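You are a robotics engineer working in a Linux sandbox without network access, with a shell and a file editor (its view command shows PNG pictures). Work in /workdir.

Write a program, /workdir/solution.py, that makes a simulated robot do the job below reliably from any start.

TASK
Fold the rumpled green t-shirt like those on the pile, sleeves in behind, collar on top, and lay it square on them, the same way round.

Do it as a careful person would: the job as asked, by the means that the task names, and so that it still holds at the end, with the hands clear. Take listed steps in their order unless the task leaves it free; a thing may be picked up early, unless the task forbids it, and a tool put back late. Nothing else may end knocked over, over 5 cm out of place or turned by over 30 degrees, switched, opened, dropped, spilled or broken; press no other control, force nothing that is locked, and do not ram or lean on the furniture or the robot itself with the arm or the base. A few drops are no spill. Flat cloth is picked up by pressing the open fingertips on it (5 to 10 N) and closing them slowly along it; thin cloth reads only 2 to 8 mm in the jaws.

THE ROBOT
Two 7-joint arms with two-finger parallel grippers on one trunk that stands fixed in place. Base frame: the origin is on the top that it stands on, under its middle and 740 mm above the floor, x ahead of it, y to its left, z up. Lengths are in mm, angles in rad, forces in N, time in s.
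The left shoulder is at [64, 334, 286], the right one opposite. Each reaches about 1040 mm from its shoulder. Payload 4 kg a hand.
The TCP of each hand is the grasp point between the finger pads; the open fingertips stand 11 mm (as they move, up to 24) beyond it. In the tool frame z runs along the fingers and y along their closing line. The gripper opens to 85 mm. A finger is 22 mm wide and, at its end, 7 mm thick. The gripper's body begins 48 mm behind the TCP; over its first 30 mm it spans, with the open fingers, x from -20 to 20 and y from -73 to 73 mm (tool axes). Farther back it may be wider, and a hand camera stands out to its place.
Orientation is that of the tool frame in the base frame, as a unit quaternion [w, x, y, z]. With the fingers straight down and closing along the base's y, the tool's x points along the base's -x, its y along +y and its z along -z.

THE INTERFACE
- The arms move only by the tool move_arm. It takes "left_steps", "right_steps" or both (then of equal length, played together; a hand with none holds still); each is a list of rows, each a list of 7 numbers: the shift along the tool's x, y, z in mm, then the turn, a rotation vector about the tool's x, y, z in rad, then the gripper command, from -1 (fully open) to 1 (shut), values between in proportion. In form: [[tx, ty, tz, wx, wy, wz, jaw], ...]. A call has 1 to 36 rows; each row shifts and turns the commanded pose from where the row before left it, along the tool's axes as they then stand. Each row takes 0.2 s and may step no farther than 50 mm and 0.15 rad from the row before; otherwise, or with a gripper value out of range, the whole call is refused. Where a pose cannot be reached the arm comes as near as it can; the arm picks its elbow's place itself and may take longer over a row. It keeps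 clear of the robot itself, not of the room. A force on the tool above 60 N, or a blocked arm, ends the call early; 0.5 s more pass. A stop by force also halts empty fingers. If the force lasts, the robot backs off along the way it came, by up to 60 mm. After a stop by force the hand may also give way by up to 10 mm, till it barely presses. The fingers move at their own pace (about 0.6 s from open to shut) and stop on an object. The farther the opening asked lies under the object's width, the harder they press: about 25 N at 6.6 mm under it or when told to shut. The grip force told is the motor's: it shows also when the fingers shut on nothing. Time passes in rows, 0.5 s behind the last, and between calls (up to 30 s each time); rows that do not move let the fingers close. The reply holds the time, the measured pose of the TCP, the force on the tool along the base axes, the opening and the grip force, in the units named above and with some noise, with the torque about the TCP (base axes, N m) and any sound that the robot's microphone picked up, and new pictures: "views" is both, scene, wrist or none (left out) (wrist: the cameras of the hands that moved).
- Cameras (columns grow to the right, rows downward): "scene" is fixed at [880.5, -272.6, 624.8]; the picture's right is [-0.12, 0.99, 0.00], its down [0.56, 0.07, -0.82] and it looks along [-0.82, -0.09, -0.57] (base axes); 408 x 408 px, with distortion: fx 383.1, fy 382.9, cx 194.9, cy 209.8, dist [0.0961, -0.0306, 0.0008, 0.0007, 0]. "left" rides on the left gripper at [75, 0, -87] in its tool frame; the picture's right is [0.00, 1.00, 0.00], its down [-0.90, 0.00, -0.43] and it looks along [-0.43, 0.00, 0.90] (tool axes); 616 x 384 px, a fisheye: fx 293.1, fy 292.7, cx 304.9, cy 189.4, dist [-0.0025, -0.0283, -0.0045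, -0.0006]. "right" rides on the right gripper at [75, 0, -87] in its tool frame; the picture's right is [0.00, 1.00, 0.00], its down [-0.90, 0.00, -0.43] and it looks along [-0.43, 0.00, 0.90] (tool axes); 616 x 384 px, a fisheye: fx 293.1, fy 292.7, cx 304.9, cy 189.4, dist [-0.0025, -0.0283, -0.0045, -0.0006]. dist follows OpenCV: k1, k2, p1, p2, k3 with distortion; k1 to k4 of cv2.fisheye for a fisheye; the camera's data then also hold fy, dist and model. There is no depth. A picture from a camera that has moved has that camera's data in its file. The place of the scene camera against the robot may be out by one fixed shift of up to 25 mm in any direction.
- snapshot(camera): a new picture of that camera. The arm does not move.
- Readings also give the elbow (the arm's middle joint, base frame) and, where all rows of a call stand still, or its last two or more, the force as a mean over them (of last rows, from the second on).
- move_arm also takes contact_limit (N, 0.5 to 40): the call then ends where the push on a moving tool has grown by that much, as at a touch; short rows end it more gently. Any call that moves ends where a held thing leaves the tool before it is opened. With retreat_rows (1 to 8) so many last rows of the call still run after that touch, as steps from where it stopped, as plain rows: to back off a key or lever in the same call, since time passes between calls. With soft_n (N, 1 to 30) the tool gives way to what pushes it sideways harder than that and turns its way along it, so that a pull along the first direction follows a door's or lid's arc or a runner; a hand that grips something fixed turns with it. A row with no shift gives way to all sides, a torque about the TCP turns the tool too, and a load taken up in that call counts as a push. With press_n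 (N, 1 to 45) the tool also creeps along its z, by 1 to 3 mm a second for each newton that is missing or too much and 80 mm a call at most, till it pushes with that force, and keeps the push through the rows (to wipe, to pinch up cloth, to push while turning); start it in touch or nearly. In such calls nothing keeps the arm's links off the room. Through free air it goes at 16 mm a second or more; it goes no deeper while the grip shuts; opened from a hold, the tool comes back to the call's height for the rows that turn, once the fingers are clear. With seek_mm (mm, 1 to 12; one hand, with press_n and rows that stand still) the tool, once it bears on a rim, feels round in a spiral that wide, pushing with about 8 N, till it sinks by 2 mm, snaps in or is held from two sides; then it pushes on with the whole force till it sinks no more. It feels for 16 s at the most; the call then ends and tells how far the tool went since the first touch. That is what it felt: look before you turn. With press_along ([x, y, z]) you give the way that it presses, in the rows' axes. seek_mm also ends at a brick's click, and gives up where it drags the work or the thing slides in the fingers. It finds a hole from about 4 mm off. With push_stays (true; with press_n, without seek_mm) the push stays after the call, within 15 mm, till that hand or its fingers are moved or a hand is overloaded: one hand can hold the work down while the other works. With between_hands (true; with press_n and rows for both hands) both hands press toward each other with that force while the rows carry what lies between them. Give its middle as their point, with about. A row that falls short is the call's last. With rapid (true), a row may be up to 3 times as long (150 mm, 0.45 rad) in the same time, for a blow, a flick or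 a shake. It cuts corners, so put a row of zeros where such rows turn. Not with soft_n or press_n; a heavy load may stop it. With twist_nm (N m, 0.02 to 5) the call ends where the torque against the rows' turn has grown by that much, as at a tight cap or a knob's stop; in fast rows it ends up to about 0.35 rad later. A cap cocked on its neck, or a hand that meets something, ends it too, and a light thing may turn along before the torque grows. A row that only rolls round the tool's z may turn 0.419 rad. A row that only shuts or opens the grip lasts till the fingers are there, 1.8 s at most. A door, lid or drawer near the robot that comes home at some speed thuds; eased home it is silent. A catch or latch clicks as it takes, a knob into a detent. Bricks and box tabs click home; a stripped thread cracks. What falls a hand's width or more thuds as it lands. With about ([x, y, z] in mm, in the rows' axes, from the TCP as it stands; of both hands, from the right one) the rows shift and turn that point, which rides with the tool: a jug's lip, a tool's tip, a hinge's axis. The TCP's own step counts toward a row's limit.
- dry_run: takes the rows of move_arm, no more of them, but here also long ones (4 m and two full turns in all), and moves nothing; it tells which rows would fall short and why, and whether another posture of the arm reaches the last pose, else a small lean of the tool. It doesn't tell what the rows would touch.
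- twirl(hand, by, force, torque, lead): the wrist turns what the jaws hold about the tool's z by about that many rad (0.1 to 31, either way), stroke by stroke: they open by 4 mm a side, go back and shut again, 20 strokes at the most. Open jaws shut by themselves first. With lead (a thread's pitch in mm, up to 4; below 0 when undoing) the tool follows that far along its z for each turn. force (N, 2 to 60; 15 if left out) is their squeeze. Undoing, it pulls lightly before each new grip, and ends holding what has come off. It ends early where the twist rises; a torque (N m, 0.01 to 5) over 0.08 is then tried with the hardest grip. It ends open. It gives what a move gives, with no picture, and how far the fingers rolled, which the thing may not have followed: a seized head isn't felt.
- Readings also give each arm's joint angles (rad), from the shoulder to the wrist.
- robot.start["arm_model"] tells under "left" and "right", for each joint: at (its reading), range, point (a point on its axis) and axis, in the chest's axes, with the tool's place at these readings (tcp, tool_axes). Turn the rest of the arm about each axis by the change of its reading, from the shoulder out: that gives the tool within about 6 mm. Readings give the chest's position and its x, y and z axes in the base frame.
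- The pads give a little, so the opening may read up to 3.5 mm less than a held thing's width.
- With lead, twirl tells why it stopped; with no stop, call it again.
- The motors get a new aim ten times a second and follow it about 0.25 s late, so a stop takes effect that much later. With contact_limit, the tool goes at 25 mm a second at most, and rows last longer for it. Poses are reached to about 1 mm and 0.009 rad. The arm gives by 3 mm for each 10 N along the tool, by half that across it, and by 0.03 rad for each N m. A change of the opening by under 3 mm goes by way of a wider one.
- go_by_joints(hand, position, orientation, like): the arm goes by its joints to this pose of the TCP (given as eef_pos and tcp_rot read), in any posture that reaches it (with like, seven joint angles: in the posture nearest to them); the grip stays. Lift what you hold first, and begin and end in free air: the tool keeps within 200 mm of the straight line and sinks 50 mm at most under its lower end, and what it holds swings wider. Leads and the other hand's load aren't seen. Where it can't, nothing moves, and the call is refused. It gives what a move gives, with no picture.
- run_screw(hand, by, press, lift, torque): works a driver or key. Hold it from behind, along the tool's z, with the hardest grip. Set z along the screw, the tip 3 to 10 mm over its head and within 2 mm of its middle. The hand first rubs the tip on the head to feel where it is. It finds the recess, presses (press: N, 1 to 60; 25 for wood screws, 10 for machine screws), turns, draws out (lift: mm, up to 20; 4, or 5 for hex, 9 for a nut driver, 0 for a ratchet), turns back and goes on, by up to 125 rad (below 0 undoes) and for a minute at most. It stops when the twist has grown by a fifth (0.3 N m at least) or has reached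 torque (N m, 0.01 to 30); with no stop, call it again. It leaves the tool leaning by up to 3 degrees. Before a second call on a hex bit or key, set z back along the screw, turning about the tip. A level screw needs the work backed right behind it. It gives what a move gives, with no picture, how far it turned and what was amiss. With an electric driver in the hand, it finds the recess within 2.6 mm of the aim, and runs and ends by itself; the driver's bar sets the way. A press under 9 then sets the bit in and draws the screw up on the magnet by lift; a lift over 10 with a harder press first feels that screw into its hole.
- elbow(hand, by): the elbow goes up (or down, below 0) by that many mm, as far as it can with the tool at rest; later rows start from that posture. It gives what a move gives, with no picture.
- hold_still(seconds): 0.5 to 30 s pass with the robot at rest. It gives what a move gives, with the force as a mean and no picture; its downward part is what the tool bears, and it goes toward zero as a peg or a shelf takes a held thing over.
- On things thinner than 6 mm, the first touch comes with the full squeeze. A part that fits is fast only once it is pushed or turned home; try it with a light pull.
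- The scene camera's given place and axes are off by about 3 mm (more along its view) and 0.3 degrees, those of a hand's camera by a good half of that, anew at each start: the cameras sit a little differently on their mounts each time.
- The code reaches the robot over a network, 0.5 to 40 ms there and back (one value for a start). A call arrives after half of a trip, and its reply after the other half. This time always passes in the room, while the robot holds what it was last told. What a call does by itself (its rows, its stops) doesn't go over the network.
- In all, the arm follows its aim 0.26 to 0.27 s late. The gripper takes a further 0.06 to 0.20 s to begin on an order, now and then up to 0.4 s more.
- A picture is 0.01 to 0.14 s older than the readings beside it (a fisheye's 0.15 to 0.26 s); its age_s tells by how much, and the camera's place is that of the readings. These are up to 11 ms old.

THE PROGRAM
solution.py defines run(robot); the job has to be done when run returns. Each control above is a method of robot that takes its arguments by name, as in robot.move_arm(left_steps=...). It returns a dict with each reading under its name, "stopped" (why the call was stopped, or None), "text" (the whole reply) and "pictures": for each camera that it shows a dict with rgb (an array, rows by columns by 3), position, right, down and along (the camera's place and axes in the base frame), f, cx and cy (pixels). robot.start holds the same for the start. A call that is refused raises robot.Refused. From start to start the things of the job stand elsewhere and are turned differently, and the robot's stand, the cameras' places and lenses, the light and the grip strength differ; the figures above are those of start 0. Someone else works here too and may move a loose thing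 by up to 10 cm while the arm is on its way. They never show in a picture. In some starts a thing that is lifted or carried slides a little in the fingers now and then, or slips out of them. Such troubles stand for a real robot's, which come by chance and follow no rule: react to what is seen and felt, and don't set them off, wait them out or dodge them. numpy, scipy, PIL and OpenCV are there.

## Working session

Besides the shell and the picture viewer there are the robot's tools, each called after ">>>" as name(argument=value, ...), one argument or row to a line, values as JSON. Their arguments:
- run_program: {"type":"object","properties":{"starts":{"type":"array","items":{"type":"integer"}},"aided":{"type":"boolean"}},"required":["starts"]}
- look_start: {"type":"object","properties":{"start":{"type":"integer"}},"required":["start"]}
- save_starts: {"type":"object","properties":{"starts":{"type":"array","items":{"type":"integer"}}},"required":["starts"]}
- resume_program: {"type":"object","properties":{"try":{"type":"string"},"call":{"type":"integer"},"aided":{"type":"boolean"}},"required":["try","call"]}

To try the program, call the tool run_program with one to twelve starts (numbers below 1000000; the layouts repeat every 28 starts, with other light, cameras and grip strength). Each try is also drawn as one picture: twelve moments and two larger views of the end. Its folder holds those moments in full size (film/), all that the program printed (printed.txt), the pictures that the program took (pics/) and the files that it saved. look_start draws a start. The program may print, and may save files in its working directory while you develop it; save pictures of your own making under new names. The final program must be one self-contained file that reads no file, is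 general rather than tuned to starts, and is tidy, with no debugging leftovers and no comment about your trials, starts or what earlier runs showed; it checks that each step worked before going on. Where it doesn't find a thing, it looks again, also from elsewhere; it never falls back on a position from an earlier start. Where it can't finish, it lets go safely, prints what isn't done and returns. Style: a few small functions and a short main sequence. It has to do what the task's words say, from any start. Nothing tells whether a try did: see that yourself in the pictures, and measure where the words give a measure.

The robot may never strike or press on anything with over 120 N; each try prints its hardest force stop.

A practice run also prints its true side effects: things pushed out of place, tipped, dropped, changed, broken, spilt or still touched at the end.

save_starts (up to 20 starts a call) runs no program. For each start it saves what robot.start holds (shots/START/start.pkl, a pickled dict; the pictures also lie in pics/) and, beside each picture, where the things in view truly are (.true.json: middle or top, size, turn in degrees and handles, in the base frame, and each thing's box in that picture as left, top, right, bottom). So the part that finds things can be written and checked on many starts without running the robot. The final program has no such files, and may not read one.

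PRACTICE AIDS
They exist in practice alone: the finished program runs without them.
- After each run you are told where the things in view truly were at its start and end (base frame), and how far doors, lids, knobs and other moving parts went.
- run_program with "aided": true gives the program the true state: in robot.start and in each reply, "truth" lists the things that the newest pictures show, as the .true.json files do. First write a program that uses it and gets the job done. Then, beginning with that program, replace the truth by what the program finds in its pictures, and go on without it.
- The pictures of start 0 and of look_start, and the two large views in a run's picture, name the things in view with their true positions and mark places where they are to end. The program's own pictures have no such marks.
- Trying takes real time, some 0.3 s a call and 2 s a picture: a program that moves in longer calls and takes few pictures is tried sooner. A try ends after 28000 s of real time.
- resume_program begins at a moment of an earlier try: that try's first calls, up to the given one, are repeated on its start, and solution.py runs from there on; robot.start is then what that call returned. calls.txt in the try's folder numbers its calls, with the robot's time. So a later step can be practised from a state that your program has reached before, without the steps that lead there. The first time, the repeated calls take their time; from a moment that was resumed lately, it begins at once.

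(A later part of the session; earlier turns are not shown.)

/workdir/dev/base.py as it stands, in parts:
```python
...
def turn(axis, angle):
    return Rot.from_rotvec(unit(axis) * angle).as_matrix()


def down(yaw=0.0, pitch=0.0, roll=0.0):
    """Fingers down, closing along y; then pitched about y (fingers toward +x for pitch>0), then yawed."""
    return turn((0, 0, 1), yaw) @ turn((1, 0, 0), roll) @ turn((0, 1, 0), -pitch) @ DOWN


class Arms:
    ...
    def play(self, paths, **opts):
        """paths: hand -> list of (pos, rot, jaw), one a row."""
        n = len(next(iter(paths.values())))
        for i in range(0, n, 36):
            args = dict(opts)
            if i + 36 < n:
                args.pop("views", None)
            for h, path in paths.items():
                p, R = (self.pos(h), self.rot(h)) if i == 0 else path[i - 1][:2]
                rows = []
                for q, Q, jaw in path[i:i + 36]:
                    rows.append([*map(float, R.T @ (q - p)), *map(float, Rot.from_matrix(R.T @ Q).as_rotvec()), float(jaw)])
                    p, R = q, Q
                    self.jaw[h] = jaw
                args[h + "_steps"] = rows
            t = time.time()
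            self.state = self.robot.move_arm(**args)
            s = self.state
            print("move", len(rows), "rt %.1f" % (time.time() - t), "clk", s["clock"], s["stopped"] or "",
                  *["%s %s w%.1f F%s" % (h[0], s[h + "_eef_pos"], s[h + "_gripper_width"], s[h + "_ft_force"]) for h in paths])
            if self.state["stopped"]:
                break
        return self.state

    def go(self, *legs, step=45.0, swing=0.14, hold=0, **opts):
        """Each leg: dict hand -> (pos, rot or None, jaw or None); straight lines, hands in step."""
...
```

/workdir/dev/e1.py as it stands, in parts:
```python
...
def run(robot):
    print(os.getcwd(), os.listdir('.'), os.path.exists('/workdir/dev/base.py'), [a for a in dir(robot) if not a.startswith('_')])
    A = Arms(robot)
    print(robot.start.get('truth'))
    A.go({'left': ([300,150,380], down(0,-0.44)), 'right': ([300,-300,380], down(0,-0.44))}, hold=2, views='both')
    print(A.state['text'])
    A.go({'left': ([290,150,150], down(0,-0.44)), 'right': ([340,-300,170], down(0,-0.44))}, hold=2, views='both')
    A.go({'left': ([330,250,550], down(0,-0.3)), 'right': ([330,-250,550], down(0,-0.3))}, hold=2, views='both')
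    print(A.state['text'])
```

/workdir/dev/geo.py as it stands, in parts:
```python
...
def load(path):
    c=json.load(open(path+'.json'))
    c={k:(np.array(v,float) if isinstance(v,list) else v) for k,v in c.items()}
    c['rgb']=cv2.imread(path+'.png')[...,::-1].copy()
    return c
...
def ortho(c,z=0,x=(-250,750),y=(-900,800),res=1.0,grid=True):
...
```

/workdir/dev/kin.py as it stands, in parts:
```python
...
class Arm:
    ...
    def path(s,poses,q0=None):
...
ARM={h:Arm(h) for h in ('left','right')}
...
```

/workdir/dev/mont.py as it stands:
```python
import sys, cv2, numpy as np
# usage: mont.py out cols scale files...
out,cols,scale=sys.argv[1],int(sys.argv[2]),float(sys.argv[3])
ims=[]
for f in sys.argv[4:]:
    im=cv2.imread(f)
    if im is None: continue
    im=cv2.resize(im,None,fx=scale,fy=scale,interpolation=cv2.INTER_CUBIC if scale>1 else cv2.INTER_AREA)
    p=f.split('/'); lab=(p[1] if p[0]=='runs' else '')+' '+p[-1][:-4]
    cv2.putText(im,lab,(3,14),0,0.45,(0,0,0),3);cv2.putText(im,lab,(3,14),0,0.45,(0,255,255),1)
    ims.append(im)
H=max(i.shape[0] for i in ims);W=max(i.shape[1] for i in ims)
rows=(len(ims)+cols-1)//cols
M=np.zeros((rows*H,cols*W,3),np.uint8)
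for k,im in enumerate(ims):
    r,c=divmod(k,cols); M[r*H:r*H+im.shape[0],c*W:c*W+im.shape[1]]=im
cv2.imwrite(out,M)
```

View /workdir/dev/v.png

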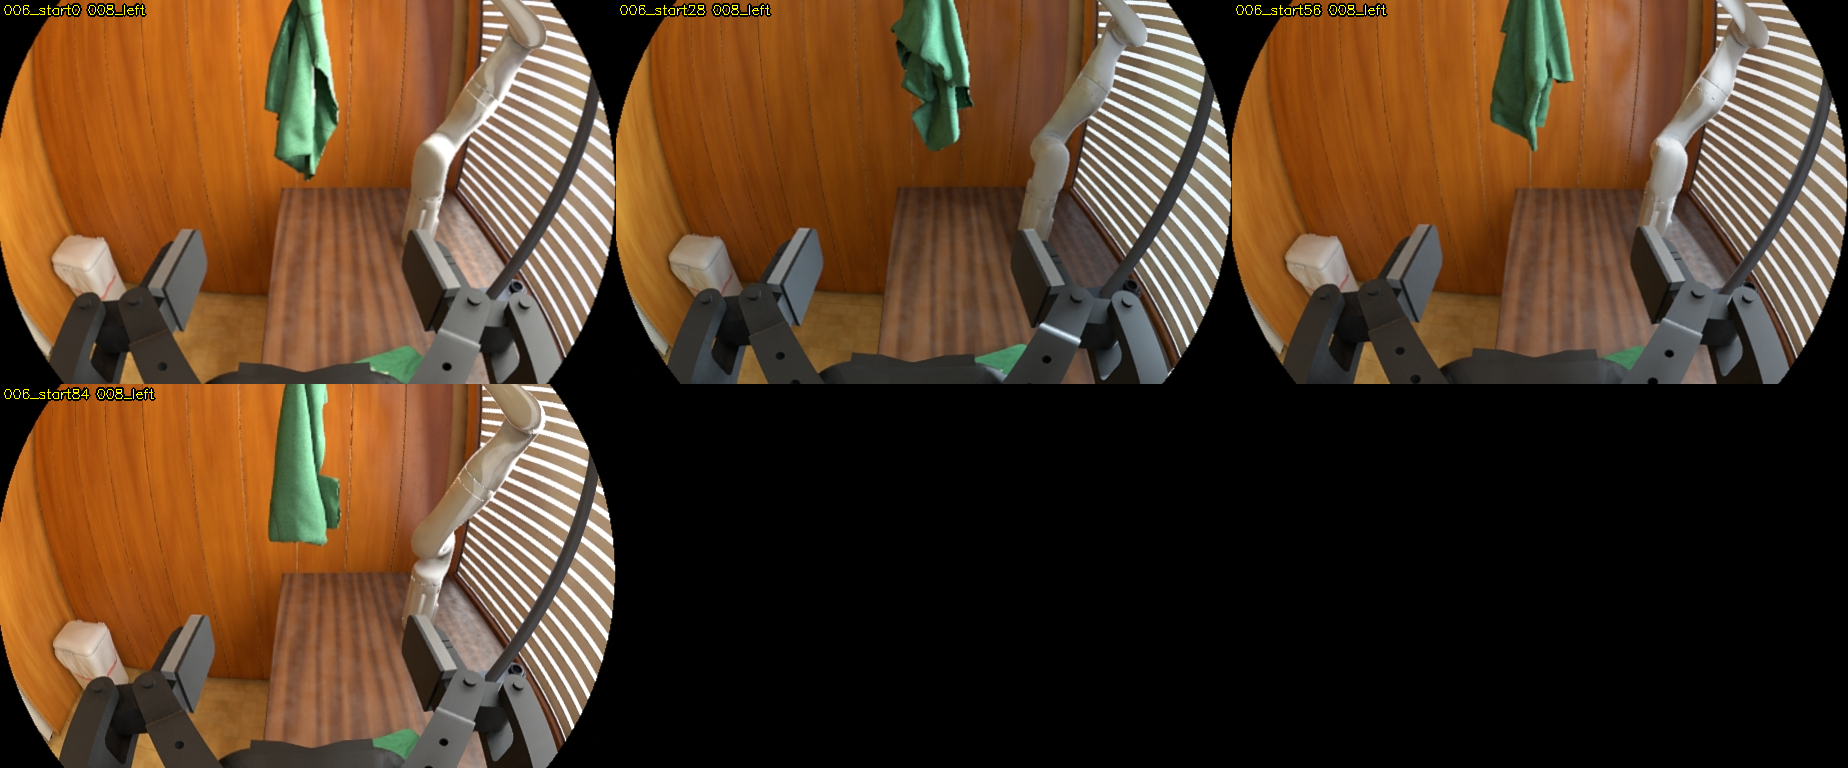

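```bash
cd /workdir; cat runs/006_start0/calls.txt; F=""; for s in 0 28 56 84; do P=runs/006_start$s/pics; F="$F $P/005_right.png $P/007_scene.png $P/010_left.png"; done; python3 dev/mont.py dev/v.png 3 1 $F
```

```text
1 3.8 s move_arm
2 6.2 s move_arm
3 7.2 s move_arm
4 18.4 s move_arm
5 24.1 s move_arm
6 24.2 s snapshot
7 29.7 s move_arm
8 35.5 s move_arm
```

View /workdir/dev/v.png

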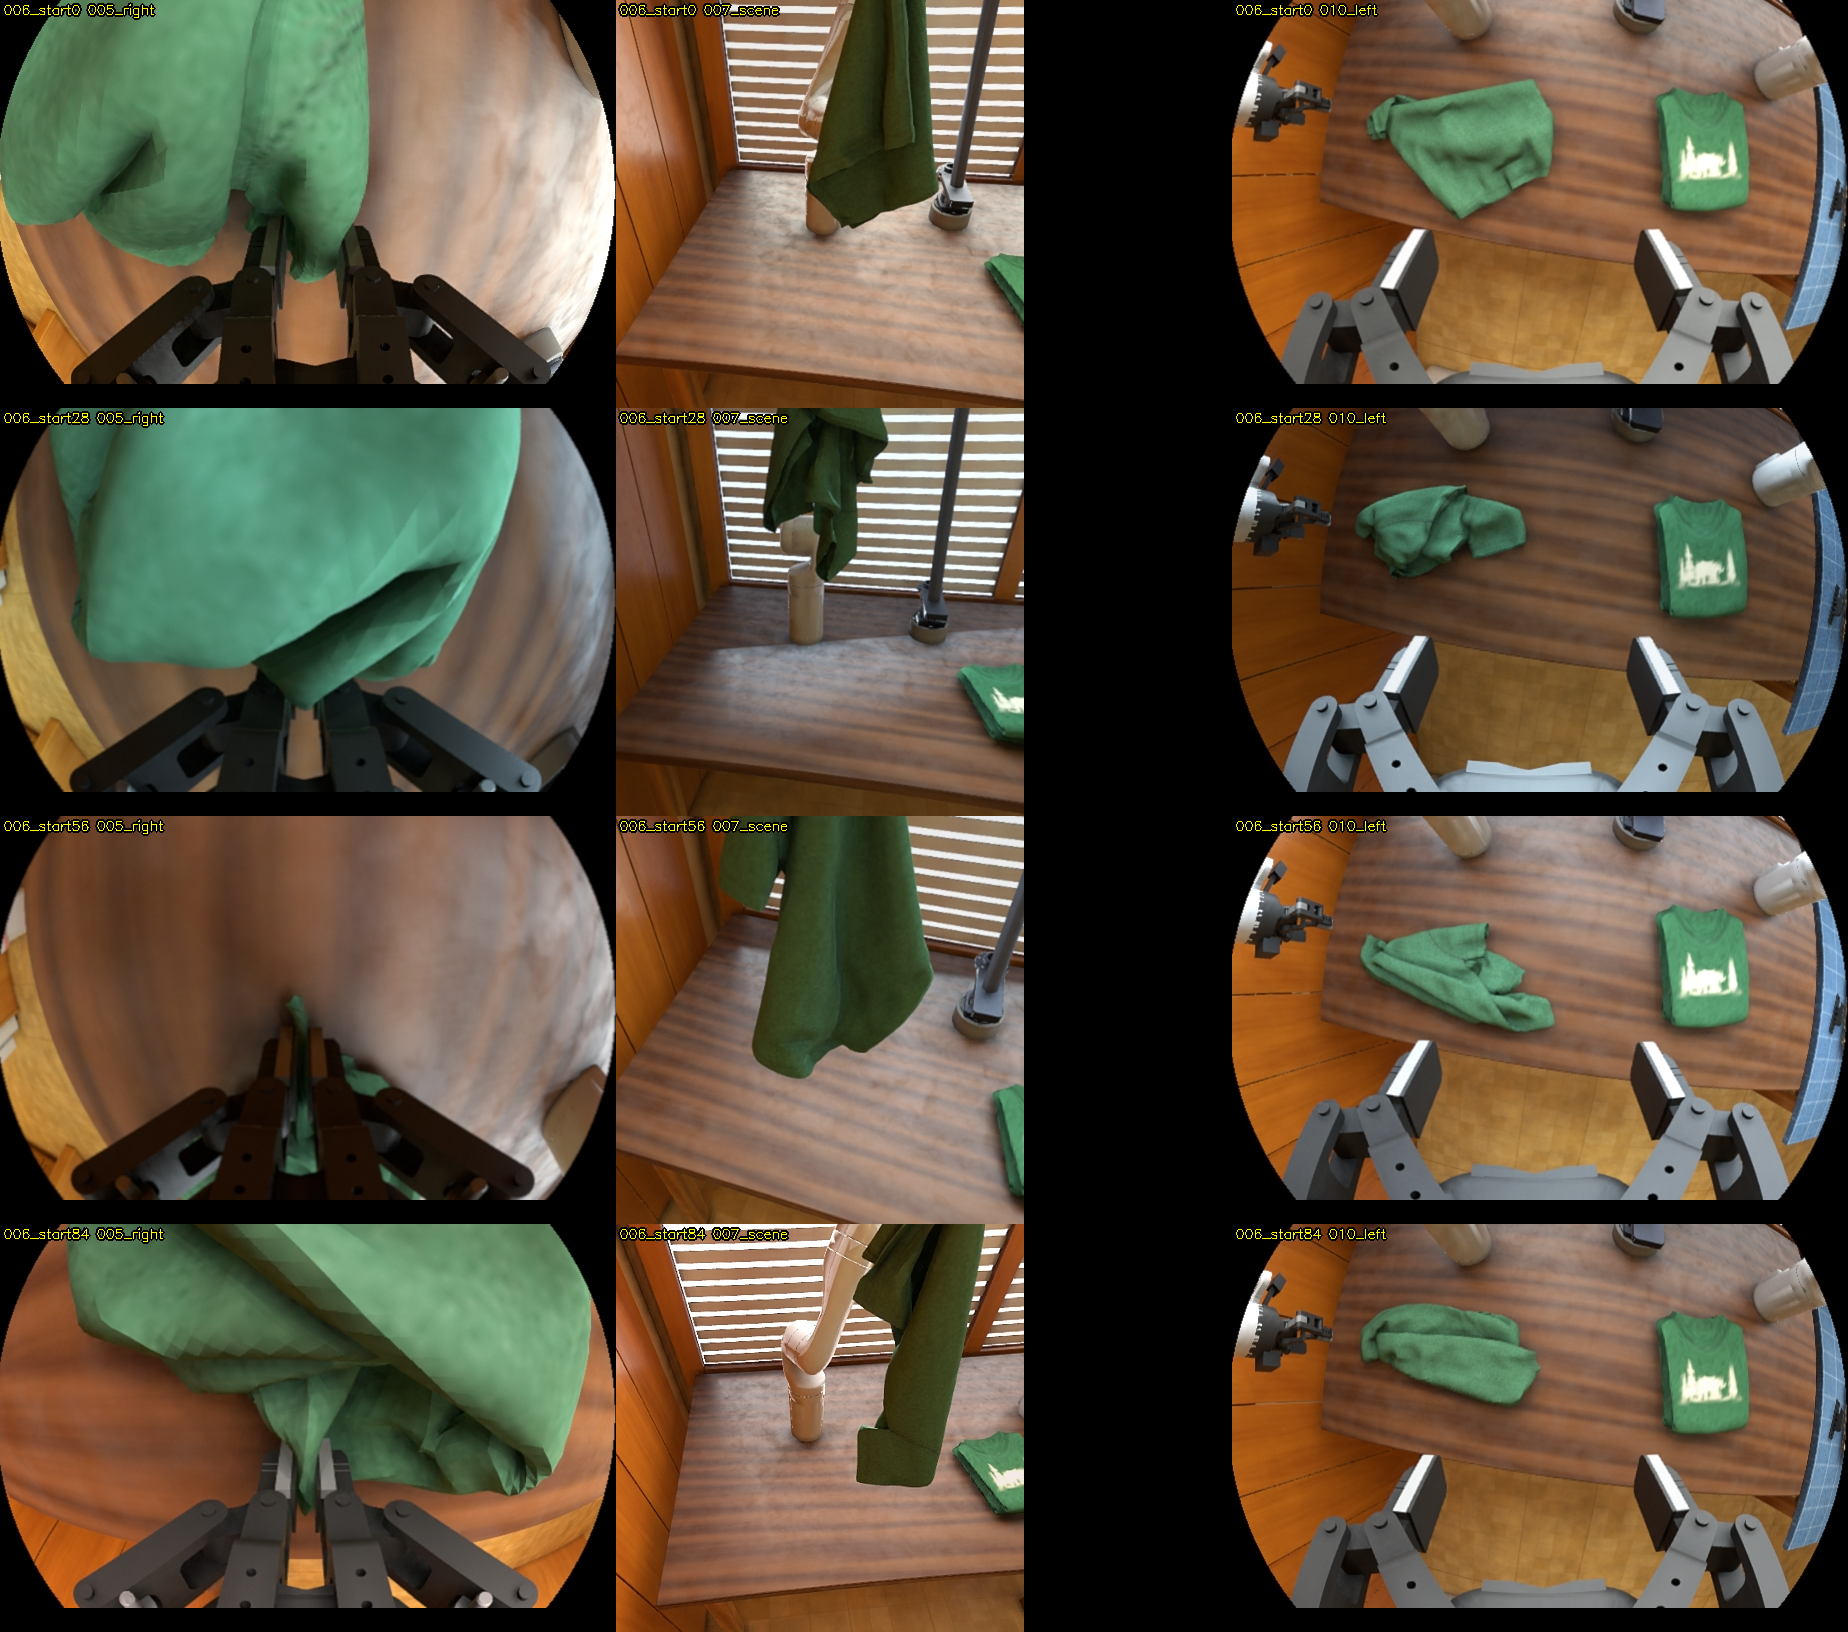

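```bash
cd /workdir; python3 -c "
import sys; sys.path.insert(0,'dev')
from geo import *
I=[ortho(load(f'runs/006_start{s}/pics/010_left'),z=8,x=(130,520),y=(-580,-50),res=.6) for s in (0,28,56,84)]
cv2.imwrite('dev/v.png',np.vstack([np.hstack(I[:2]),np.hstack(I[2:])])[...,::-1])
from kin import *
np.set_printoptions(precision=2,suppress=True,linewidth=150)
for yaw in (0,1.57,3.14):
  for p in (-.3,0,.3):
    print(yaw,p,[int(ARM['right'].path([((400,-300,200),down(0,0)),((400,-300,200),down(yaw,0)),((64+r,-334,25),turn((0,1,0),-p)@down(yaw,0))])[-1][1]) for r in range(100,400,25)])
"
```

```text
0 -0.3 [24, 10, 0, 0, 0, 0, 0, 0, 0, 0, 0, 0]
0 0 [68, 55, 42, 29, 16, 4, 0, 0, 0, 0, 0, 0]
0 0.3 [112, 99, 85, 73, 61, 48, 37, 21, 9, 0, 0, 0]
1.57 -0.3 [19, 6, 0, 0, 0, 0, 0, 0, 0, 0, 0, 0]
1.57 0 [64, 50, 37, 24, 12, 2, 0, 0, 0, 0, 0, 0]
1.57 0.3 [108, 94, 81, 69, 56, 44, 35, 21, 9, 0, 0, 0]
3.14 -0.3 [19, 6, 0, 0, 0, 0, 0, 0, 0, 0, 0, 0]
3.14 0 [64, 50, 37, 24, 12, 1, 0, 0, 0, 0, 0, 0]
3.14 0.3 [108, 94, 81, 69, 57, 45, 33, 21, 9, 0, 0, 0]
```

View /workdir/dev/v.png

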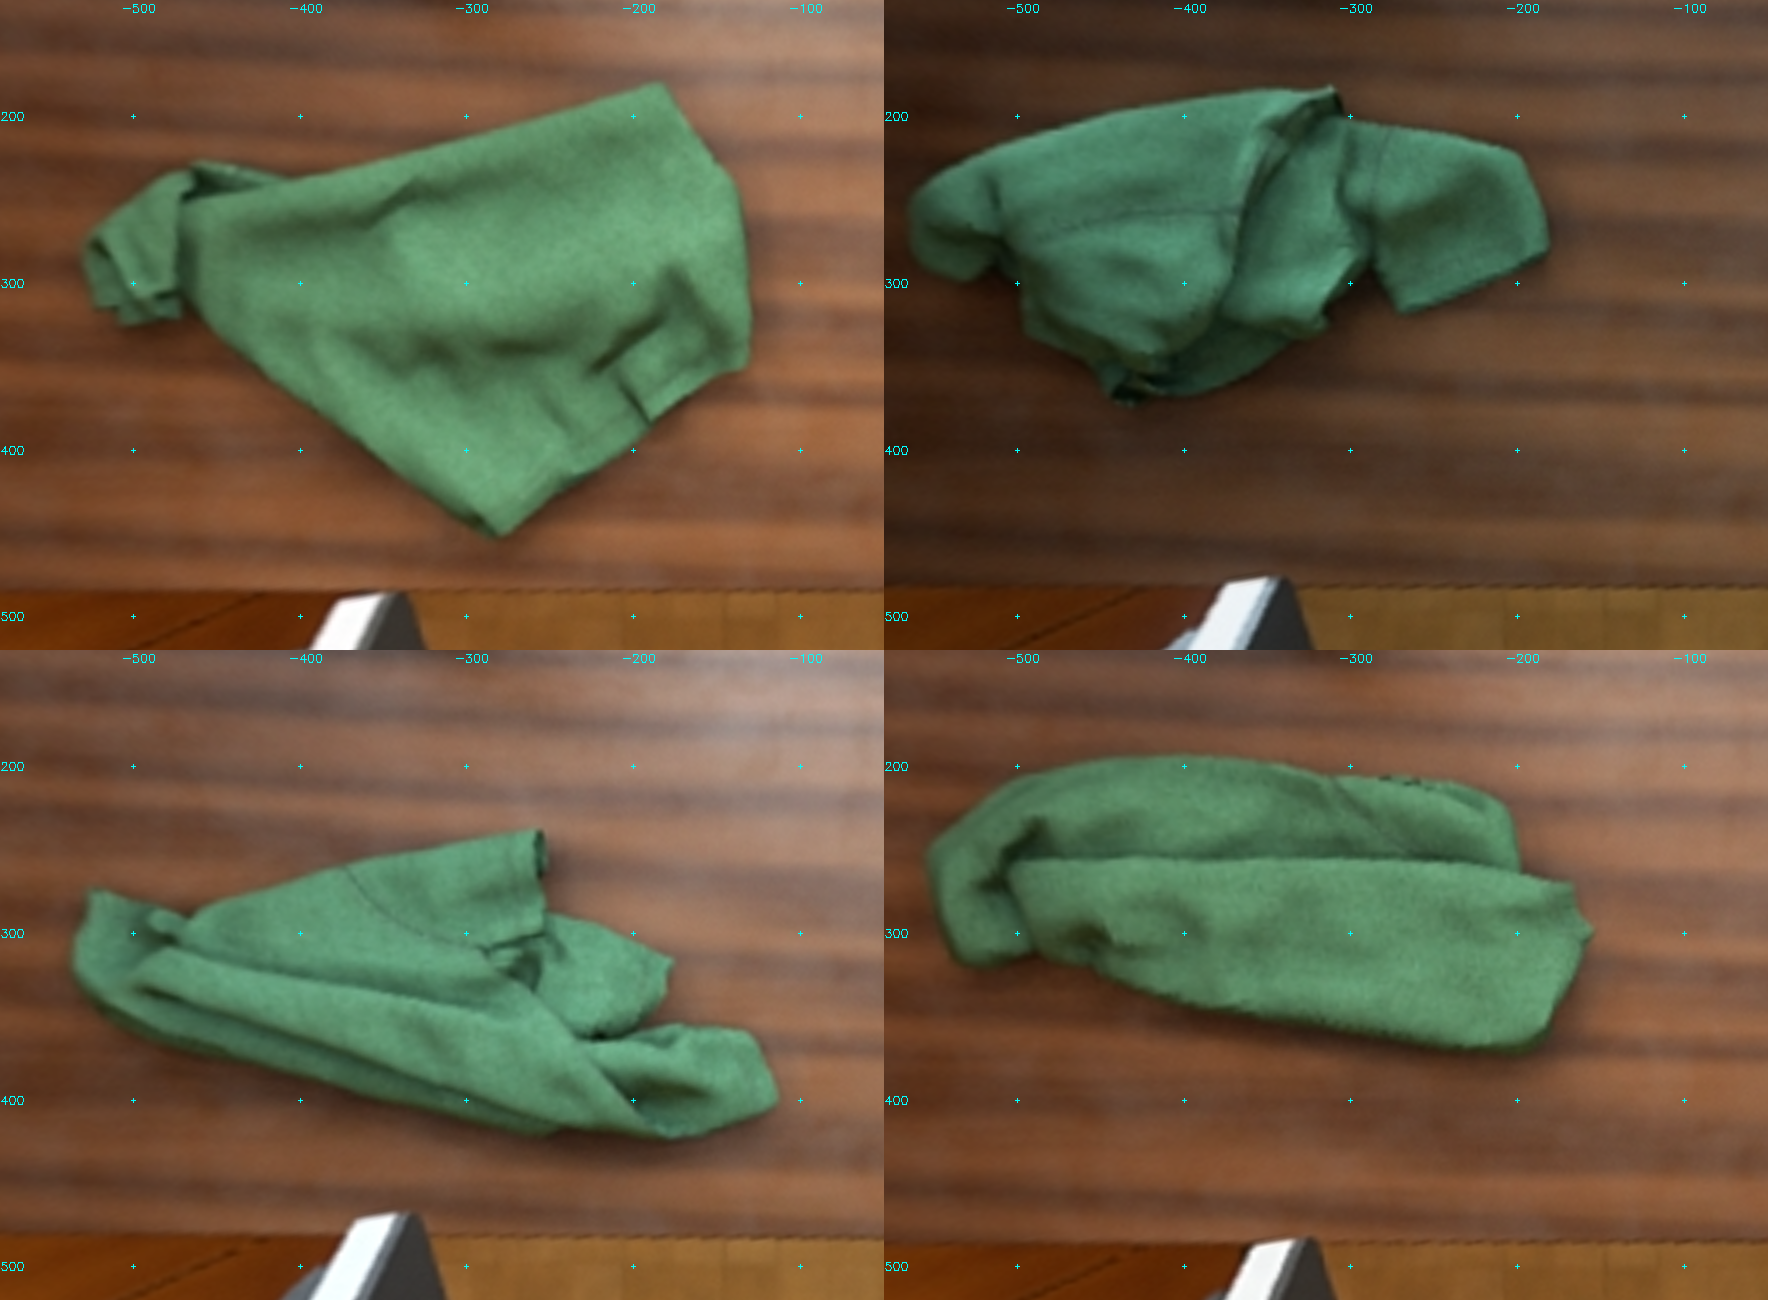

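```bash
cd /workdir; python3 - <<'E'
import re
s=open('dev/base.py').read()
s=s.replace('''            if self.state["stopped"]:''','''            for line in s["text"].splitlines():
                if "out of reach" in line or "sound" in line or "heard" in line or "clear of" in line:
                    print("   !", line)
            if self.state["stopped"]:''')
open('dev/base.py','w').write(s)
E
cat > dev/e4.py <<'E'
def run(robot):
    print('t0', time.ctime())
    A = Arms(robot)
    A.go({'left': ([400,250,400], down(1.6)), 'right': ([400,-200,400], down(1.6))},{'left': ([440,250,450], down(np.pi)), 'right': ([440,-200,450], down(np.pi))}, hold=2, views='wrist')
    print([ (t['centre'],t.get('yaw')) for t in A.state['truth']])
    print(A.state['left_joint angles'],A.state['right_joint angles'],A.state['right_elbow'])
E
cat dev/base.py dev/e4.py > solution.py
```

```text
(no output)
```

>>> run_program(
  starts=[1,2,3,4,5,6,7,8,9,10,11,12],
  aided=true,
)

```text
start 1: the program ran to its end; ended at 6 s after 1 calls; force stops 0; side effects: none; picture: runs/007_start1/film.png
truly, at the start (base frame, mm): green t-shirt middle [305.0, -111.0, 26.0]
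truly, at the end (base frame, mm): green t-shirt middle [305.0, -111.0, 26.0]
t0 Mon Dec 21 18:04:09 2026
move 26 rt 13.6 clk 5.8  l [439.6, 249.5, 450.2] w85.2 F[-0.2, 0.1, -0.6] r [440.2, -199.9, 449.9] w85.4 F[-0.1, -0.8, 0.1]
[([305.0, -111.0, 26.0], None)]
[0.298, 0.188, 0.12, 1.189, -0.021, 1.765, -0.187] [0.756, 0.239, 0.606, 1.159, -0.134, 1.784, -0.19] [136.4, -263.6, 694.8]

start 2: the program ran to its end; ended at 6 s after 1 calls; force stops 0; side effects: none; picture: runs/007_start2/film.png
truly, at the start (base frame, mm): green t-shirt middle [271.0, -174.0, 26.0]
truly, at the end (base frame, mm): green t-shirt middle [271.0, -174.0, 26.0]
t0 Mon Dec 21 18:04:07 2026
move 26 rt 13.2 clk 5.8  l [439.4, 248.9, 449.6] w85.2 F[-0.1, -0.2, -0.3] r [439.7, -199.2, 451.4] w85.4 F[-0.8, -0.3, 0.3]
[([271.0, -174.0, 26.0], None)]
[0.588, 0.192, 0.506, 1.206, -0.094, 1.765, -0.11] [0.541, 0.222, 0.298, 1.147, -0.066, 1.778, -0.264] [142.0, -286.3, 696.3]

start 3: the program ran to its end; ended at 6 s after 1 calls; force stops 0; side effects: none; picture: runs/007_start3/film.png
truly, at the start (base frame, mm): green t-shirt middle [268.0, -158.0, 26.0]
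truly, at the end (base frame, mm): green t-shirt middle [268.0, -158.0, 26.0]
t0 Mon Dec 21 18:04:08 2026
move 26 rt 13.9 clk 5.8  l [440.7, 250.2, 450.5] w85.4 F[0.7, 0.2, 0.5] r [439.8, -200.2, 450.3] w84.8 F[0.1, 0.1, 0.5]
[([268.0, -158.0, 26.0], None)]
[0.569, 0.199, 0.49, 1.192, -0.093, 1.777, -0.105] [-2.25, -0.321, -2.18, 1.124, -0.269, 1.819, -0.024] [134.5, -214.9, 683.3]

start 4: the program ran to its end; ended at 6 s after 1 calls; force stops 0; side effects: none; picture: runs/007_start4/film.png
truly, at the start (base frame, mm): green t-shirt middle [245.0, -87.0, 26.0]
truly, at the end (base frame, mm): green t-shirt middle [245.0, -87.0, 26.0]
t0 Mon Dec 21 18:05:18 2026
move 26 rt 7.8 clk 5.8  l [438.8, 249.3, 450.2] w85.4 F[1.0, 0.4, -0.7] r [440.3, -199.2, 451.0] w85.3 F[-0.8, -0.6, 0.6]
[([245.0, -87.0, 26.0], None)]
[0.635, 0.197, 0.572, 1.204, -0.106, 1.772, -0.093] [-2.265, -0.323, -2.199, 1.115, -0.267, 1.826, -0.024] [136.4, -214.6, 684.3]

start 5: the program ran to its end; ended at 6 s after 1 calls; force stops 0; side effects: none; picture: runs/007_start5/film.png
truly, at the start (base frame, mm): green t-shirt middle [291.0, -92.0, 26.0]
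truly, at the end (base frame, mm): green t-shirt middle [291.0, -92.0, 26.0]
t0 Mon Dec 21 18:04:51 2026
move 26 rt 10.7 clk 5.8  l [439.1, 249.5, 450.2] w85.3 F[-0.8, 0.5, 0.0] r [439.6, -199.3, 449.5] w85.5 F[0.0, 0.1, -0.2]
[([291.0, -92.0, 26.0], None)]
[0.0, 0.201, -0.278, 1.183, 0.058, 1.763, -0.265] [-2.253, -0.321, -2.185, 1.124, -0.269, 1.819, -0.026] [133.4, -213.4, 684.3]

start 6: the program ran to its end; ended at 6 s after 1 calls; force stops 0; side effects: none; picture: runs/007_start6/film.png
truly, at the start (base frame, mm): green t-shirt middle [250.0, -398.0, 26.0]
truly, at the end (base frame, mm): green t-shirt middle [250.0, -398.0, 26.0]
t0 Mon Dec 21 18:04:46 2026
move 26 rt 10.2 clk 5.8  l [440.0, 250.1, 449.9] w85.0 F[0.1, 0.4, 0.8] r [439.6, -199.3, 450.7] w85.2 F[0.1, 0.8, -0.3]
[([250.0, -398.0, 26.0], None)]
[0.705, 0.202, 0.672, 1.208, -0.127, 1.77, -0.066] [0.38, 0.223, 0.077, 1.143, -0.019, 1.775, -0.312] [149.4, -299.7, 693.0]

start 7: the program ran to its end; ended at 6 s after 1 calls; force stops 0; side effects: none; picture: runs/007_start7/film.png
truly, at the start (base frame, mm): green t-shirt middle [287.0, -140.0, 26.0]
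truly, at the end (base frame, mm): green t-shirt middle [287.0, -140.0, 26.0]
t0 Mon Dec 21 18:05:15 2026
move 26 rt 7.5 clk 5.8  l [440.3, 249.7, 449.8] w85.4 F[-0.6, -0.6, -0.9] r [440.5, -199.6, 450.0] w85.1 F[-0.4, -0.2, 0.7]
[([287.0, -140.0, 26.0], None)]
[0.642, 0.202, 0.588, 1.201, -0.113, 1.773, -0.086] [-2.265, -0.319, -2.203, 1.121, -0.265, 1.819, -0.031] [134.7, -214.5, 684.4]

start 8: the program ran to its end; ended at 6 s after 1 calls; force stops 0; side effects: none; picture: runs/007_start8/film.png
truly, at the start (base frame, mm): green t-shirt middle [274.0, -484.0, 26.0]; folded green t-shirt middle [213.0, 143.0, 31.0], turned 96.0 degrees; folded green t-shirt middle [201.0, 135.0, 10.0], turned 93.0 degrees
truly, at the end (base frame, mm): green t-shirt middle [274.0, -484.0, 26.0]
t0 Mon Dec 21 18:05:19 2026
move 26 rt 8.6 clk 5.8  l [440.0, 249.9, 449.9] w85.3 F[0.5, -0.3, -0.1] r [439.6, -199.8, 450.8] w85.1 F[0.9, 0.4, 0.7]
[([274.0, -484.0, 26.0], None)]
[0.667, 0.202, 0.623, 1.203, -0.122, 1.773, -0.077] [0.164, 0.236, -0.229, 1.134, 0.052, 1.778, -0.375] [157.5, -321.5, 695.8]

start 9: the program ran to its end; ended at 6 s after 1 calls; force stops 0; side effects: none; picture: runs/007_start9/film.png
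truly, at the start (base frame, mm): green t-shirt middle [355.0, -183.0, 26.0]
truly, at the end (base frame, mm): green t-shirt middle [355.0, -183.0, 26.0]
t0 Mon Dec 21 18:04:43 2026
move 26 rt 9.2 clk 5.8  l [439.5, 249.9, 450.6] w85.5 F[0.7, 0.0, -0.4] r [440.6, -200.1, 450.7] w85.4 F[-0.8, -0.2, 1.2]
[([355.0, -183.0, 26.0], None)]
[0.4, 0.187, 0.26, 1.194, -0.051, 1.766, -0.15] [0.667, 0.229, 0.476, 1.154, -0.106, 1.78, -0.225] [142.6, -271.4, 693.6]

start 10: the program ran to its end; ended at 6 s after 1 calls; force stops 0; side effects: none; picture: runs/007_start10/film.png
truly, at the start (base frame, mm): green t-shirt middle [312.0, -198.0, 26.0]
truly, at the end (base frame, mm): green t-shirt middle [312.0, -198.0, 26.0]
t0 Mon Dec 21 18:04:51 2026
move 26 rt 10.5 clk 5.8  l [440.5, 250.5, 449.9] w85.1 F[-0.3, -0.2, -0.4] r [440.6, -200.5, 450.7] w85.3 F[-0.4, 0.3, 0.5]
[([312.0, -198.0, 26.0], None)]
[0.761, 0.215, 0.759, 1.208, -0.15, 1.775, -0.045] [0.265, 0.227, -0.086, 1.138, 0.021, 1.775, -0.346] [153.7, -310.5, 694.8]

start 11: the program ran to its end; ended at 6 s after 1 calls; force stops 0; side effects: none; picture: runs/007_start11/film.png
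truly, at the start (base frame, mm): green t-shirt middle [281.0, -182.0, 26.0]
truly, at the end (base frame, mm): green t-shirt middle [281.0, -182.0, 26.0]
t0 Mon Dec 21 18:05:11 2026
move 26 rt 8.2 clk 5.8  l [440.0, 250.2, 449.9] w85.3 F[0.1, 0.1, -0.2] r [439.9, -200.0, 449.9] w85.2 F[0.7, 0.0, 0.9]
[([281.0, -182.0, 26.0], None)]
[0.639, 0.197, 0.581, 1.204, -0.11, 1.768, -0.087] [0.585, 0.223, 0.358, 1.155, -0.077, 1.777, -0.251] [142.7, -281.2, 694.0]

start 12: the program ran to its end; ended at 6 s after 1 calls; force stops 0; side effects: none; picture: runs/007_start12/film.png
truly, at the start (base frame, mm): green t-shirt middle [280.0, -474.0, 26.0]; folded green t-shirt middle [276.0, 144.0, 31.0], turned 65.0 degrees
truly, at the end (base frame, mm): green t-shirt middle [280.0, -474.0, 26.0]
t0 Mon Dec 21 18:04:03 2026
move 26 rt 12.3 clk 5.8  l [440.0, 250.0, 450.2] w85.3 F[0.6, 1.5, 0.0] r [440.2, -199.9, 450.5] w85.2 F[0.5, 0.2, 0.2]
[([280.0, -474.0, 26.0], None)]
[0.838, 0.227, 0.871, 1.21, -0.176, 1.78, -0.014] [-0.106, 0.281, -0.649, 1.124, 0.175, 1.789, -0.485] [174.0, -348.0, 691.0]
```

```bash
cd /workdir; ls runs/007_start1/pics; python3 -c "
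import sys,glob; sys.path.insert(0,'dev')
from geo import *
I=[]
for s in range(1,13):
    a,b=[ortho(load(sorted(glob.glob(f'runs/007_start{s}/pics/*_{h}.png'))[-1][:-4]),z=0,x=(-200,750),y=(-900,900),res=3) for h in ('right','left')]
    a[:,310:]=b[:,310:]; cv2.putText(a,str(s),(40,50),0,1,(255,0,0),2); I.append(a)
cv2.imwrite('dev/v.png',np.vstack([np.hstack(I[i:i+3]) for i in range(0,12,3)])[...,::-1])"
```

```text
000_left.json
000_left.png
000_right.json
000_right.png
000_scene.json
000_scene.png
001_left.json
001_left.png
001_right.json
001_right.png
```

View /workdir/dev/v.png

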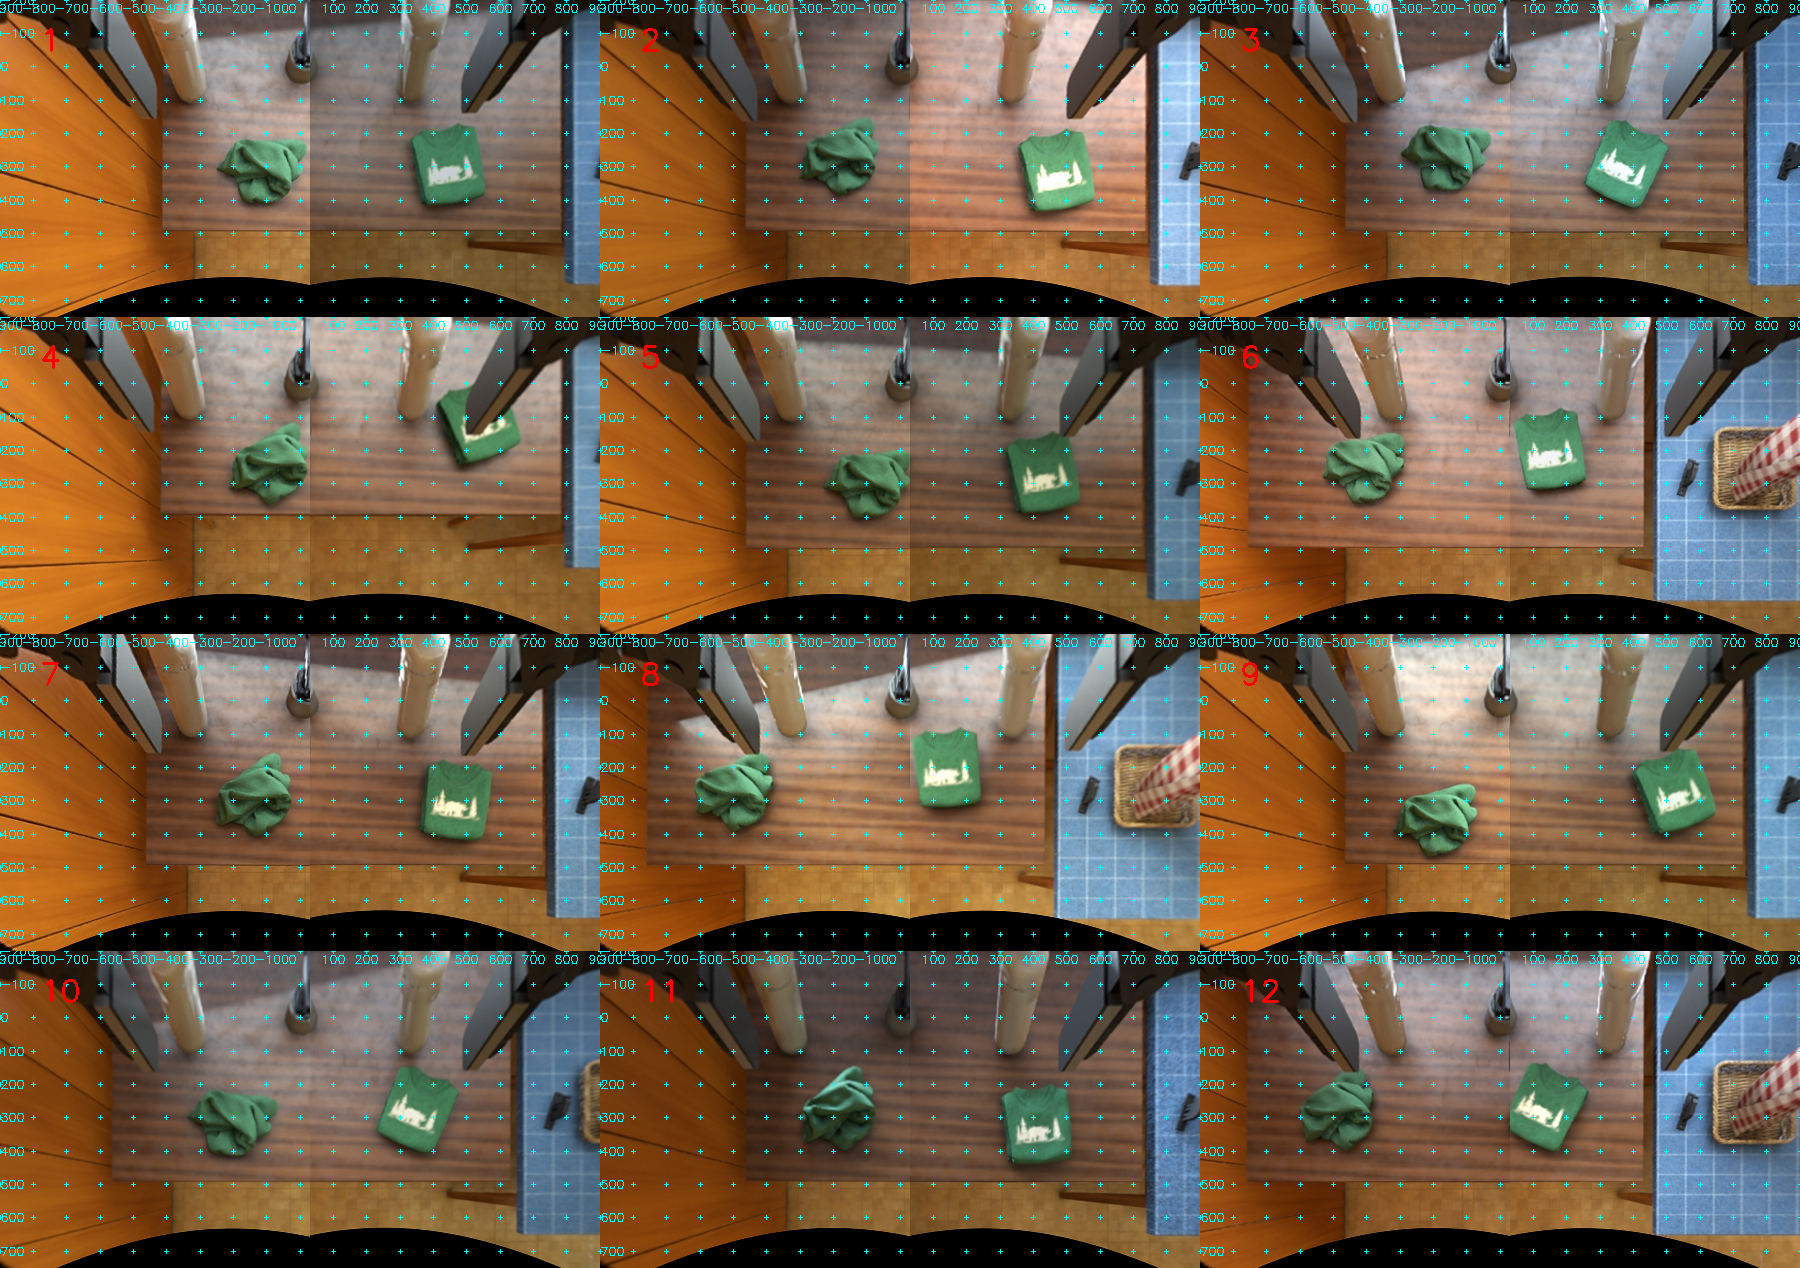

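```bash
cd /workdir; cat > dev/e4.py <<'E'
def run(robot):
    A = Arms(robot)
    A.go({'left': ([400,250,400], down(1.6)), 'right': ([400,-200,400], down(1.6))},{'left': ([360,330,450], down(np.pi,-0.12)), 'right': ([360,-170,450], down(np.pi,-0.12))}, hold=2, views='wrist')
E
cat dev/base.py dev/e4.py > solution.py
```

```text
(no output)
```

>>> run_program(
  starts=[13,14,15,16,17,18,19,20,21,22,23,24],
)

```text
start 13: the program ran to its end; ended at 6 s after 1 calls; force stops 0; side effects: none; picture: runs/008_start13/film.png
truly, at the start (base frame, mm): green t-shirt middle [269.0, -294.0, 26.0]; folded green t-shirt middle [253.0, 136.0, 31.0], turned 87.0 degrees; folded green t-shirt middle [243.0, 136.0, 10.0], turned 84.0 degrees
truly, at the end (base frame, mm): green t-shirt middle [269.0, -294.0, 26.0]
move 26 rt 6.5 clk 5.8  l [361.2, 331.8, 450.7] w85.2 F[0.3, -0.3, -0.5] r [358.7, -171.5, 449.7] w85.2 F[-0.2, 0.3, -1.0]

start 14: the program ran to its end; ended at 6 s after 1 calls; force stops 0; side effects: none; picture: runs/008_start14/film.png
truly, at the start (base frame, mm): green t-shirt middle [325.0, -165.0, 26.0]
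truly, at the end (base frame, mm): green t-shirt middle [325.0, -165.0, 26.0]; folded green t-shirt middle [274.0, 449.0, 31.0], turned 118.0 degrees
move 26 rt 5.8 clk 5.8  l [359.4, 330.7, 450.0] w85.3 F[1.0, 0.0, 0.0] r [360.3, -169.8, 449.8] w85.2 F[-0.7, 0.0, 0.3]

start 15: the program ran to its end; ended at 6 s after 1 calls; force stops 0; side effects: none; picture: runs/008_start15/film.png
truly, at the start (base frame, mm): green t-shirt middle [246.0, -141.0, 26.0]
truly, at the end (base frame, mm): green t-shirt middle [246.0, -141.0, 26.0]; folded green t-shirt middle [289.0, 406.0, 31.0], turned 94.0 degrees
move 26 rt 5.6 clk 5.8  l [359.8, 330.9, 449.2] w85.3 F[0.0, 0.1, 0.4] r [360.3, -170.1, 450.3] w85.0 F[0.2, 0.4, 0.7]

start 16: the program ran to its end; ended at 6 s after 1 calls; force stops 0; side effects: none; picture: runs/008_start16/film.png
truly, at the start (base frame, mm): green t-shirt middle [261.0, -474.0, 26.0]; folded green t-shirt middle [243.0, 130.0, 31.0], turned 104.0 degrees; folded green t-shirt middle [233.0, 118.0, 10.0], turned 102.0 degrees
truly, at the end (base frame, mm): green t-shirt middle [261.0, -474.0, 26.0]
move 26 rt 6.4 clk 5.8  l [360.2, 331.4, 448.1] w85.1 F[0.1, 0.1, -0.2] r [361.0, -169.1, 450.1] w85.1 F[-0.3, -0.8, -0.4]

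start 17: the program ran to its end; ended at 6 s after 1 calls; force stops 0; side effects: none; picture: runs/008_start17/film.png
truly, at the start (base frame, mm): green t-shirt middle [363.0, -413.0, 26.0]; folded green t-shirt middle [335.0, 75.0, 31.0], turned 84.0 degrees; folded green t-shirt middle [325.0, 78.0, 10.0], turned 81.0 degrees
truly, at the end (base frame, mm): green t-shirt middle [363.0, -413.0, 26.0]
move 26 rt 6.9 clk 5.8  l [359.8, 330.9, 450.3] w85.0 F[0.1, 0.3, -0.1] r [359.8, -170.3, 450.6] w85.2 F[-0.5, 0.5, 0.6]

start 18: the program ran to its end; ended at 6 s after 1 calls; force stops 0; side effects: none; picture: runs/008_start18/film.png
truly, at the start (base frame, mm): green t-shirt middle [248.0, -110.0, 26.0]
truly, at the end (base frame, mm): green t-shirt middle [248.0, -110.0, 26.0]; folded green t-shirt middle [271.0, 447.0, 31.0], turned 88.0 degrees
move 26 rt 6.5 clk 5.8  l [360.9, 330.3, 450.6] w85.4 F[0.0, 0.0, 0.1] r [358.9, -169.9, 450.6] w85.2 F[0.6, -0.6, 0.0]

start 19: the program ran to its end; ended at 6 s after 1 calls; force stops 0; side effects: none; picture: runs/008_start19/film.png
truly, at the start (base frame, mm): green t-shirt middle [277.0, -99.0, 26.0]
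truly, at the end (base frame, mm): green t-shirt middle [277.0, -99.0, 26.0]
move 26 rt 6.1 clk 5.8  l [358.8, 330.8, 449.9] w85.4 F[0.0, 0.1, 0.5] r [359.9, -169.0, 449.3] w85.1 F[0.4, 0.3, 0.1]

start 20: the program ran to its end; ended at 6 s after 1 calls; force stops 0; side effects: none; picture: runs/008_start20/film.png
truly, at the start (base frame, mm): green t-shirt middle [286.0, -387.0, 26.0]; folded green t-shirt middle [231.0, 119.0, 31.0], turned 70.0 degrees
truly, at the end (base frame, mm): green t-shirt middle [286.0, -387.0, 26.0]
move 26 rt 6.4 clk 5.8  l [359.5, 329.6, 449.8] w85.1 F[-0.3, -0.2, 0.8] r [359.4, -169.8, 450.9] w85.1 F[-0.3, 0.1, -0.1]

start 21: the program ran to its end; ended at 6 s after 1 calls; force stops 0; side effects: none; picture: runs/008_start21/film.png
truly, at the start (base frame, mm): green t-shirt middle [272.0, -133.0, 26.0]
truly, at the end (base frame, mm): green t-shirt middle [272.0, -133.0, 26.0]
move 26 rt 6.6 clk 5.8  l [360.0, 330.3, 450.2] w85.2 F[-0.1, 0.3, -0.4] r [360.1, -170.5, 450.2] w85.2 F[0.8, 0.2, 0.8]

start 22: the program ran to its end; ended at 6 s after 1 calls; force stops 0; side effects: none; picture: runs/008_start22/film.png
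truly, at the start (base frame, mm): green t-shirt middle [283.0, -116.0, 26.0]
truly, at the end (base frame, mm): green t-shirt middle [283.0, -116.0, 26.0]; folded green t-shirt middle [298.0, 365.0, 31.0], turned 68.0 degrees; folded green t-shirt middle [288.0, 361.0, 10.0], turned 66.0 degrees
move 26 rt 5.5 clk 5.8  l [359.5, 330.4, 450.2] w85.1 F[0.8, -0.7, 0.2] r [360.4, -170.3, 449.6] w85.2 F[-0.3, -0.3, -0.4]

start 23: the program ran to its end; ended at 6 s after 1 calls; force stops 0; side effects: none; picture: runs/008_start23/film.png
truly, at the start (base frame, mm): green t-shirt middle [275.0, -90.0, 26.0]
truly, at the end (base frame, mm): green t-shirt middle [275.0, -90.0, 26.0]; folded green t-shirt middle [286.0, 418.0, 31.0], turned 80.0 degrees
move 26 rt 6.1 clk 5.8  l [359.0, 330.8, 449.5] w85.4 F[0.3, -0.3, 0.3] r [359.6, -169.9, 450.1] w85.2 F[0.3, -0.9, 0.1]

start 24: the program ran to its end; ended at 6 s after 1 calls; force stops 0; side effects: none; picture: runs/008_start24/film.png
truly, at the start (base frame, mm): green t-shirt middle [261.0, -51.0, 26.0]
truly, at the end (base frame, mm): green t-shirt middle [261.0, -51.0, 26.0]
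move 26 rt 6.0 clk 5.8  l [359.8, 330.7, 449.7] w84.9 F[0.1, 0.8, 0.5] r [360.0, -170.6, 449.9] w85.2 F[0.2, -0.1, 1.1]
```

>>> run_program(
  starts=[25,26,27,4],
)

```text
start 25: the program ran to its end; ended at 6 s after 1 calls; force stops 0; side effects: none; picture: runs/009_start25/film.png
truly, at the start (base frame, mm): green t-shirt middle [310.0, -474.0, 26.0]; folded green t-shirt middle [232.0, 89.0, 31.0], turned 72.0 degrees; folded green t-shirt middle [222.0, 87.0, 10.0], turned 69.0 degrees
truly, at the end (base frame, mm): green t-shirt middle [310.0, -474.0, 26.0]
move 26 rt 8.0 clk 5.8  l [360.1, 329.6, 448.0] w85.3 F[-0.1, 1.2, 0.0] r [359.9, -170.9, 449.9] w84.7 F[-0.1, 0.1, 0.0]

start 26: the program ran to its end; ended at 6 s after 1 calls; force stops 0; side effects: none; picture: runs/009_start26/film.png
truly, at the start (base frame, mm): green t-shirt middle [267.0, -41.0, 26.0]
truly, at the end (base frame, mm): green t-shirt middle [267.0, -41.0, 26.0]
move 26 rt 6.0 clk 5.8  l [360.5, 330.3, 450.2] w85.2 F[-0.8, -0.1, 0.4] r [360.4, -169.8, 449.9] w85.4 F[0.4, -0.7, 0.4]

start 27: the program ran to its end; ended at 6 s after 1 calls; force stops 0; side effects: none; picture: runs/009_start27/film.png
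truly, at the start (base frame, mm): green t-shirt middle [251.0, -115.0, 26.0]
truly, at the end (base frame, mm): green t-shirt middle [251.0, -115.0, 26.0]; folded green t-shirt middle [281.0, 417.0, 31.0], turned 122.0 degrees
move 26 rt 5.4 clk 5.8  l [359.3, 331.1, 451.0] w85.2 F[-0.5, -0.5, -0.7] r [360.6, -170.9, 450.4] w85.0 F[-0.2, -0.3, -0.7]

start 4: the program ran to its end; ended at 6 s after 1 calls; force stops 0; side effects: none; picture: runs/009_start4/film.png
truly, at the start (base frame, mm): green t-shirt middle [245.0, -87.0, 26.0]
truly, at the end (base frame, mm): green t-shirt middle [245.0, -87.0, 26.0]
move 26 rt 5.8 clk 5.8  l [358.5, 329.3, 449.6] w85.4 F[1.0, 0.4, -0.7] r [360.0, -169.6, 450.1] w85.3 F[-0.8, -0.6, 0.6]
```

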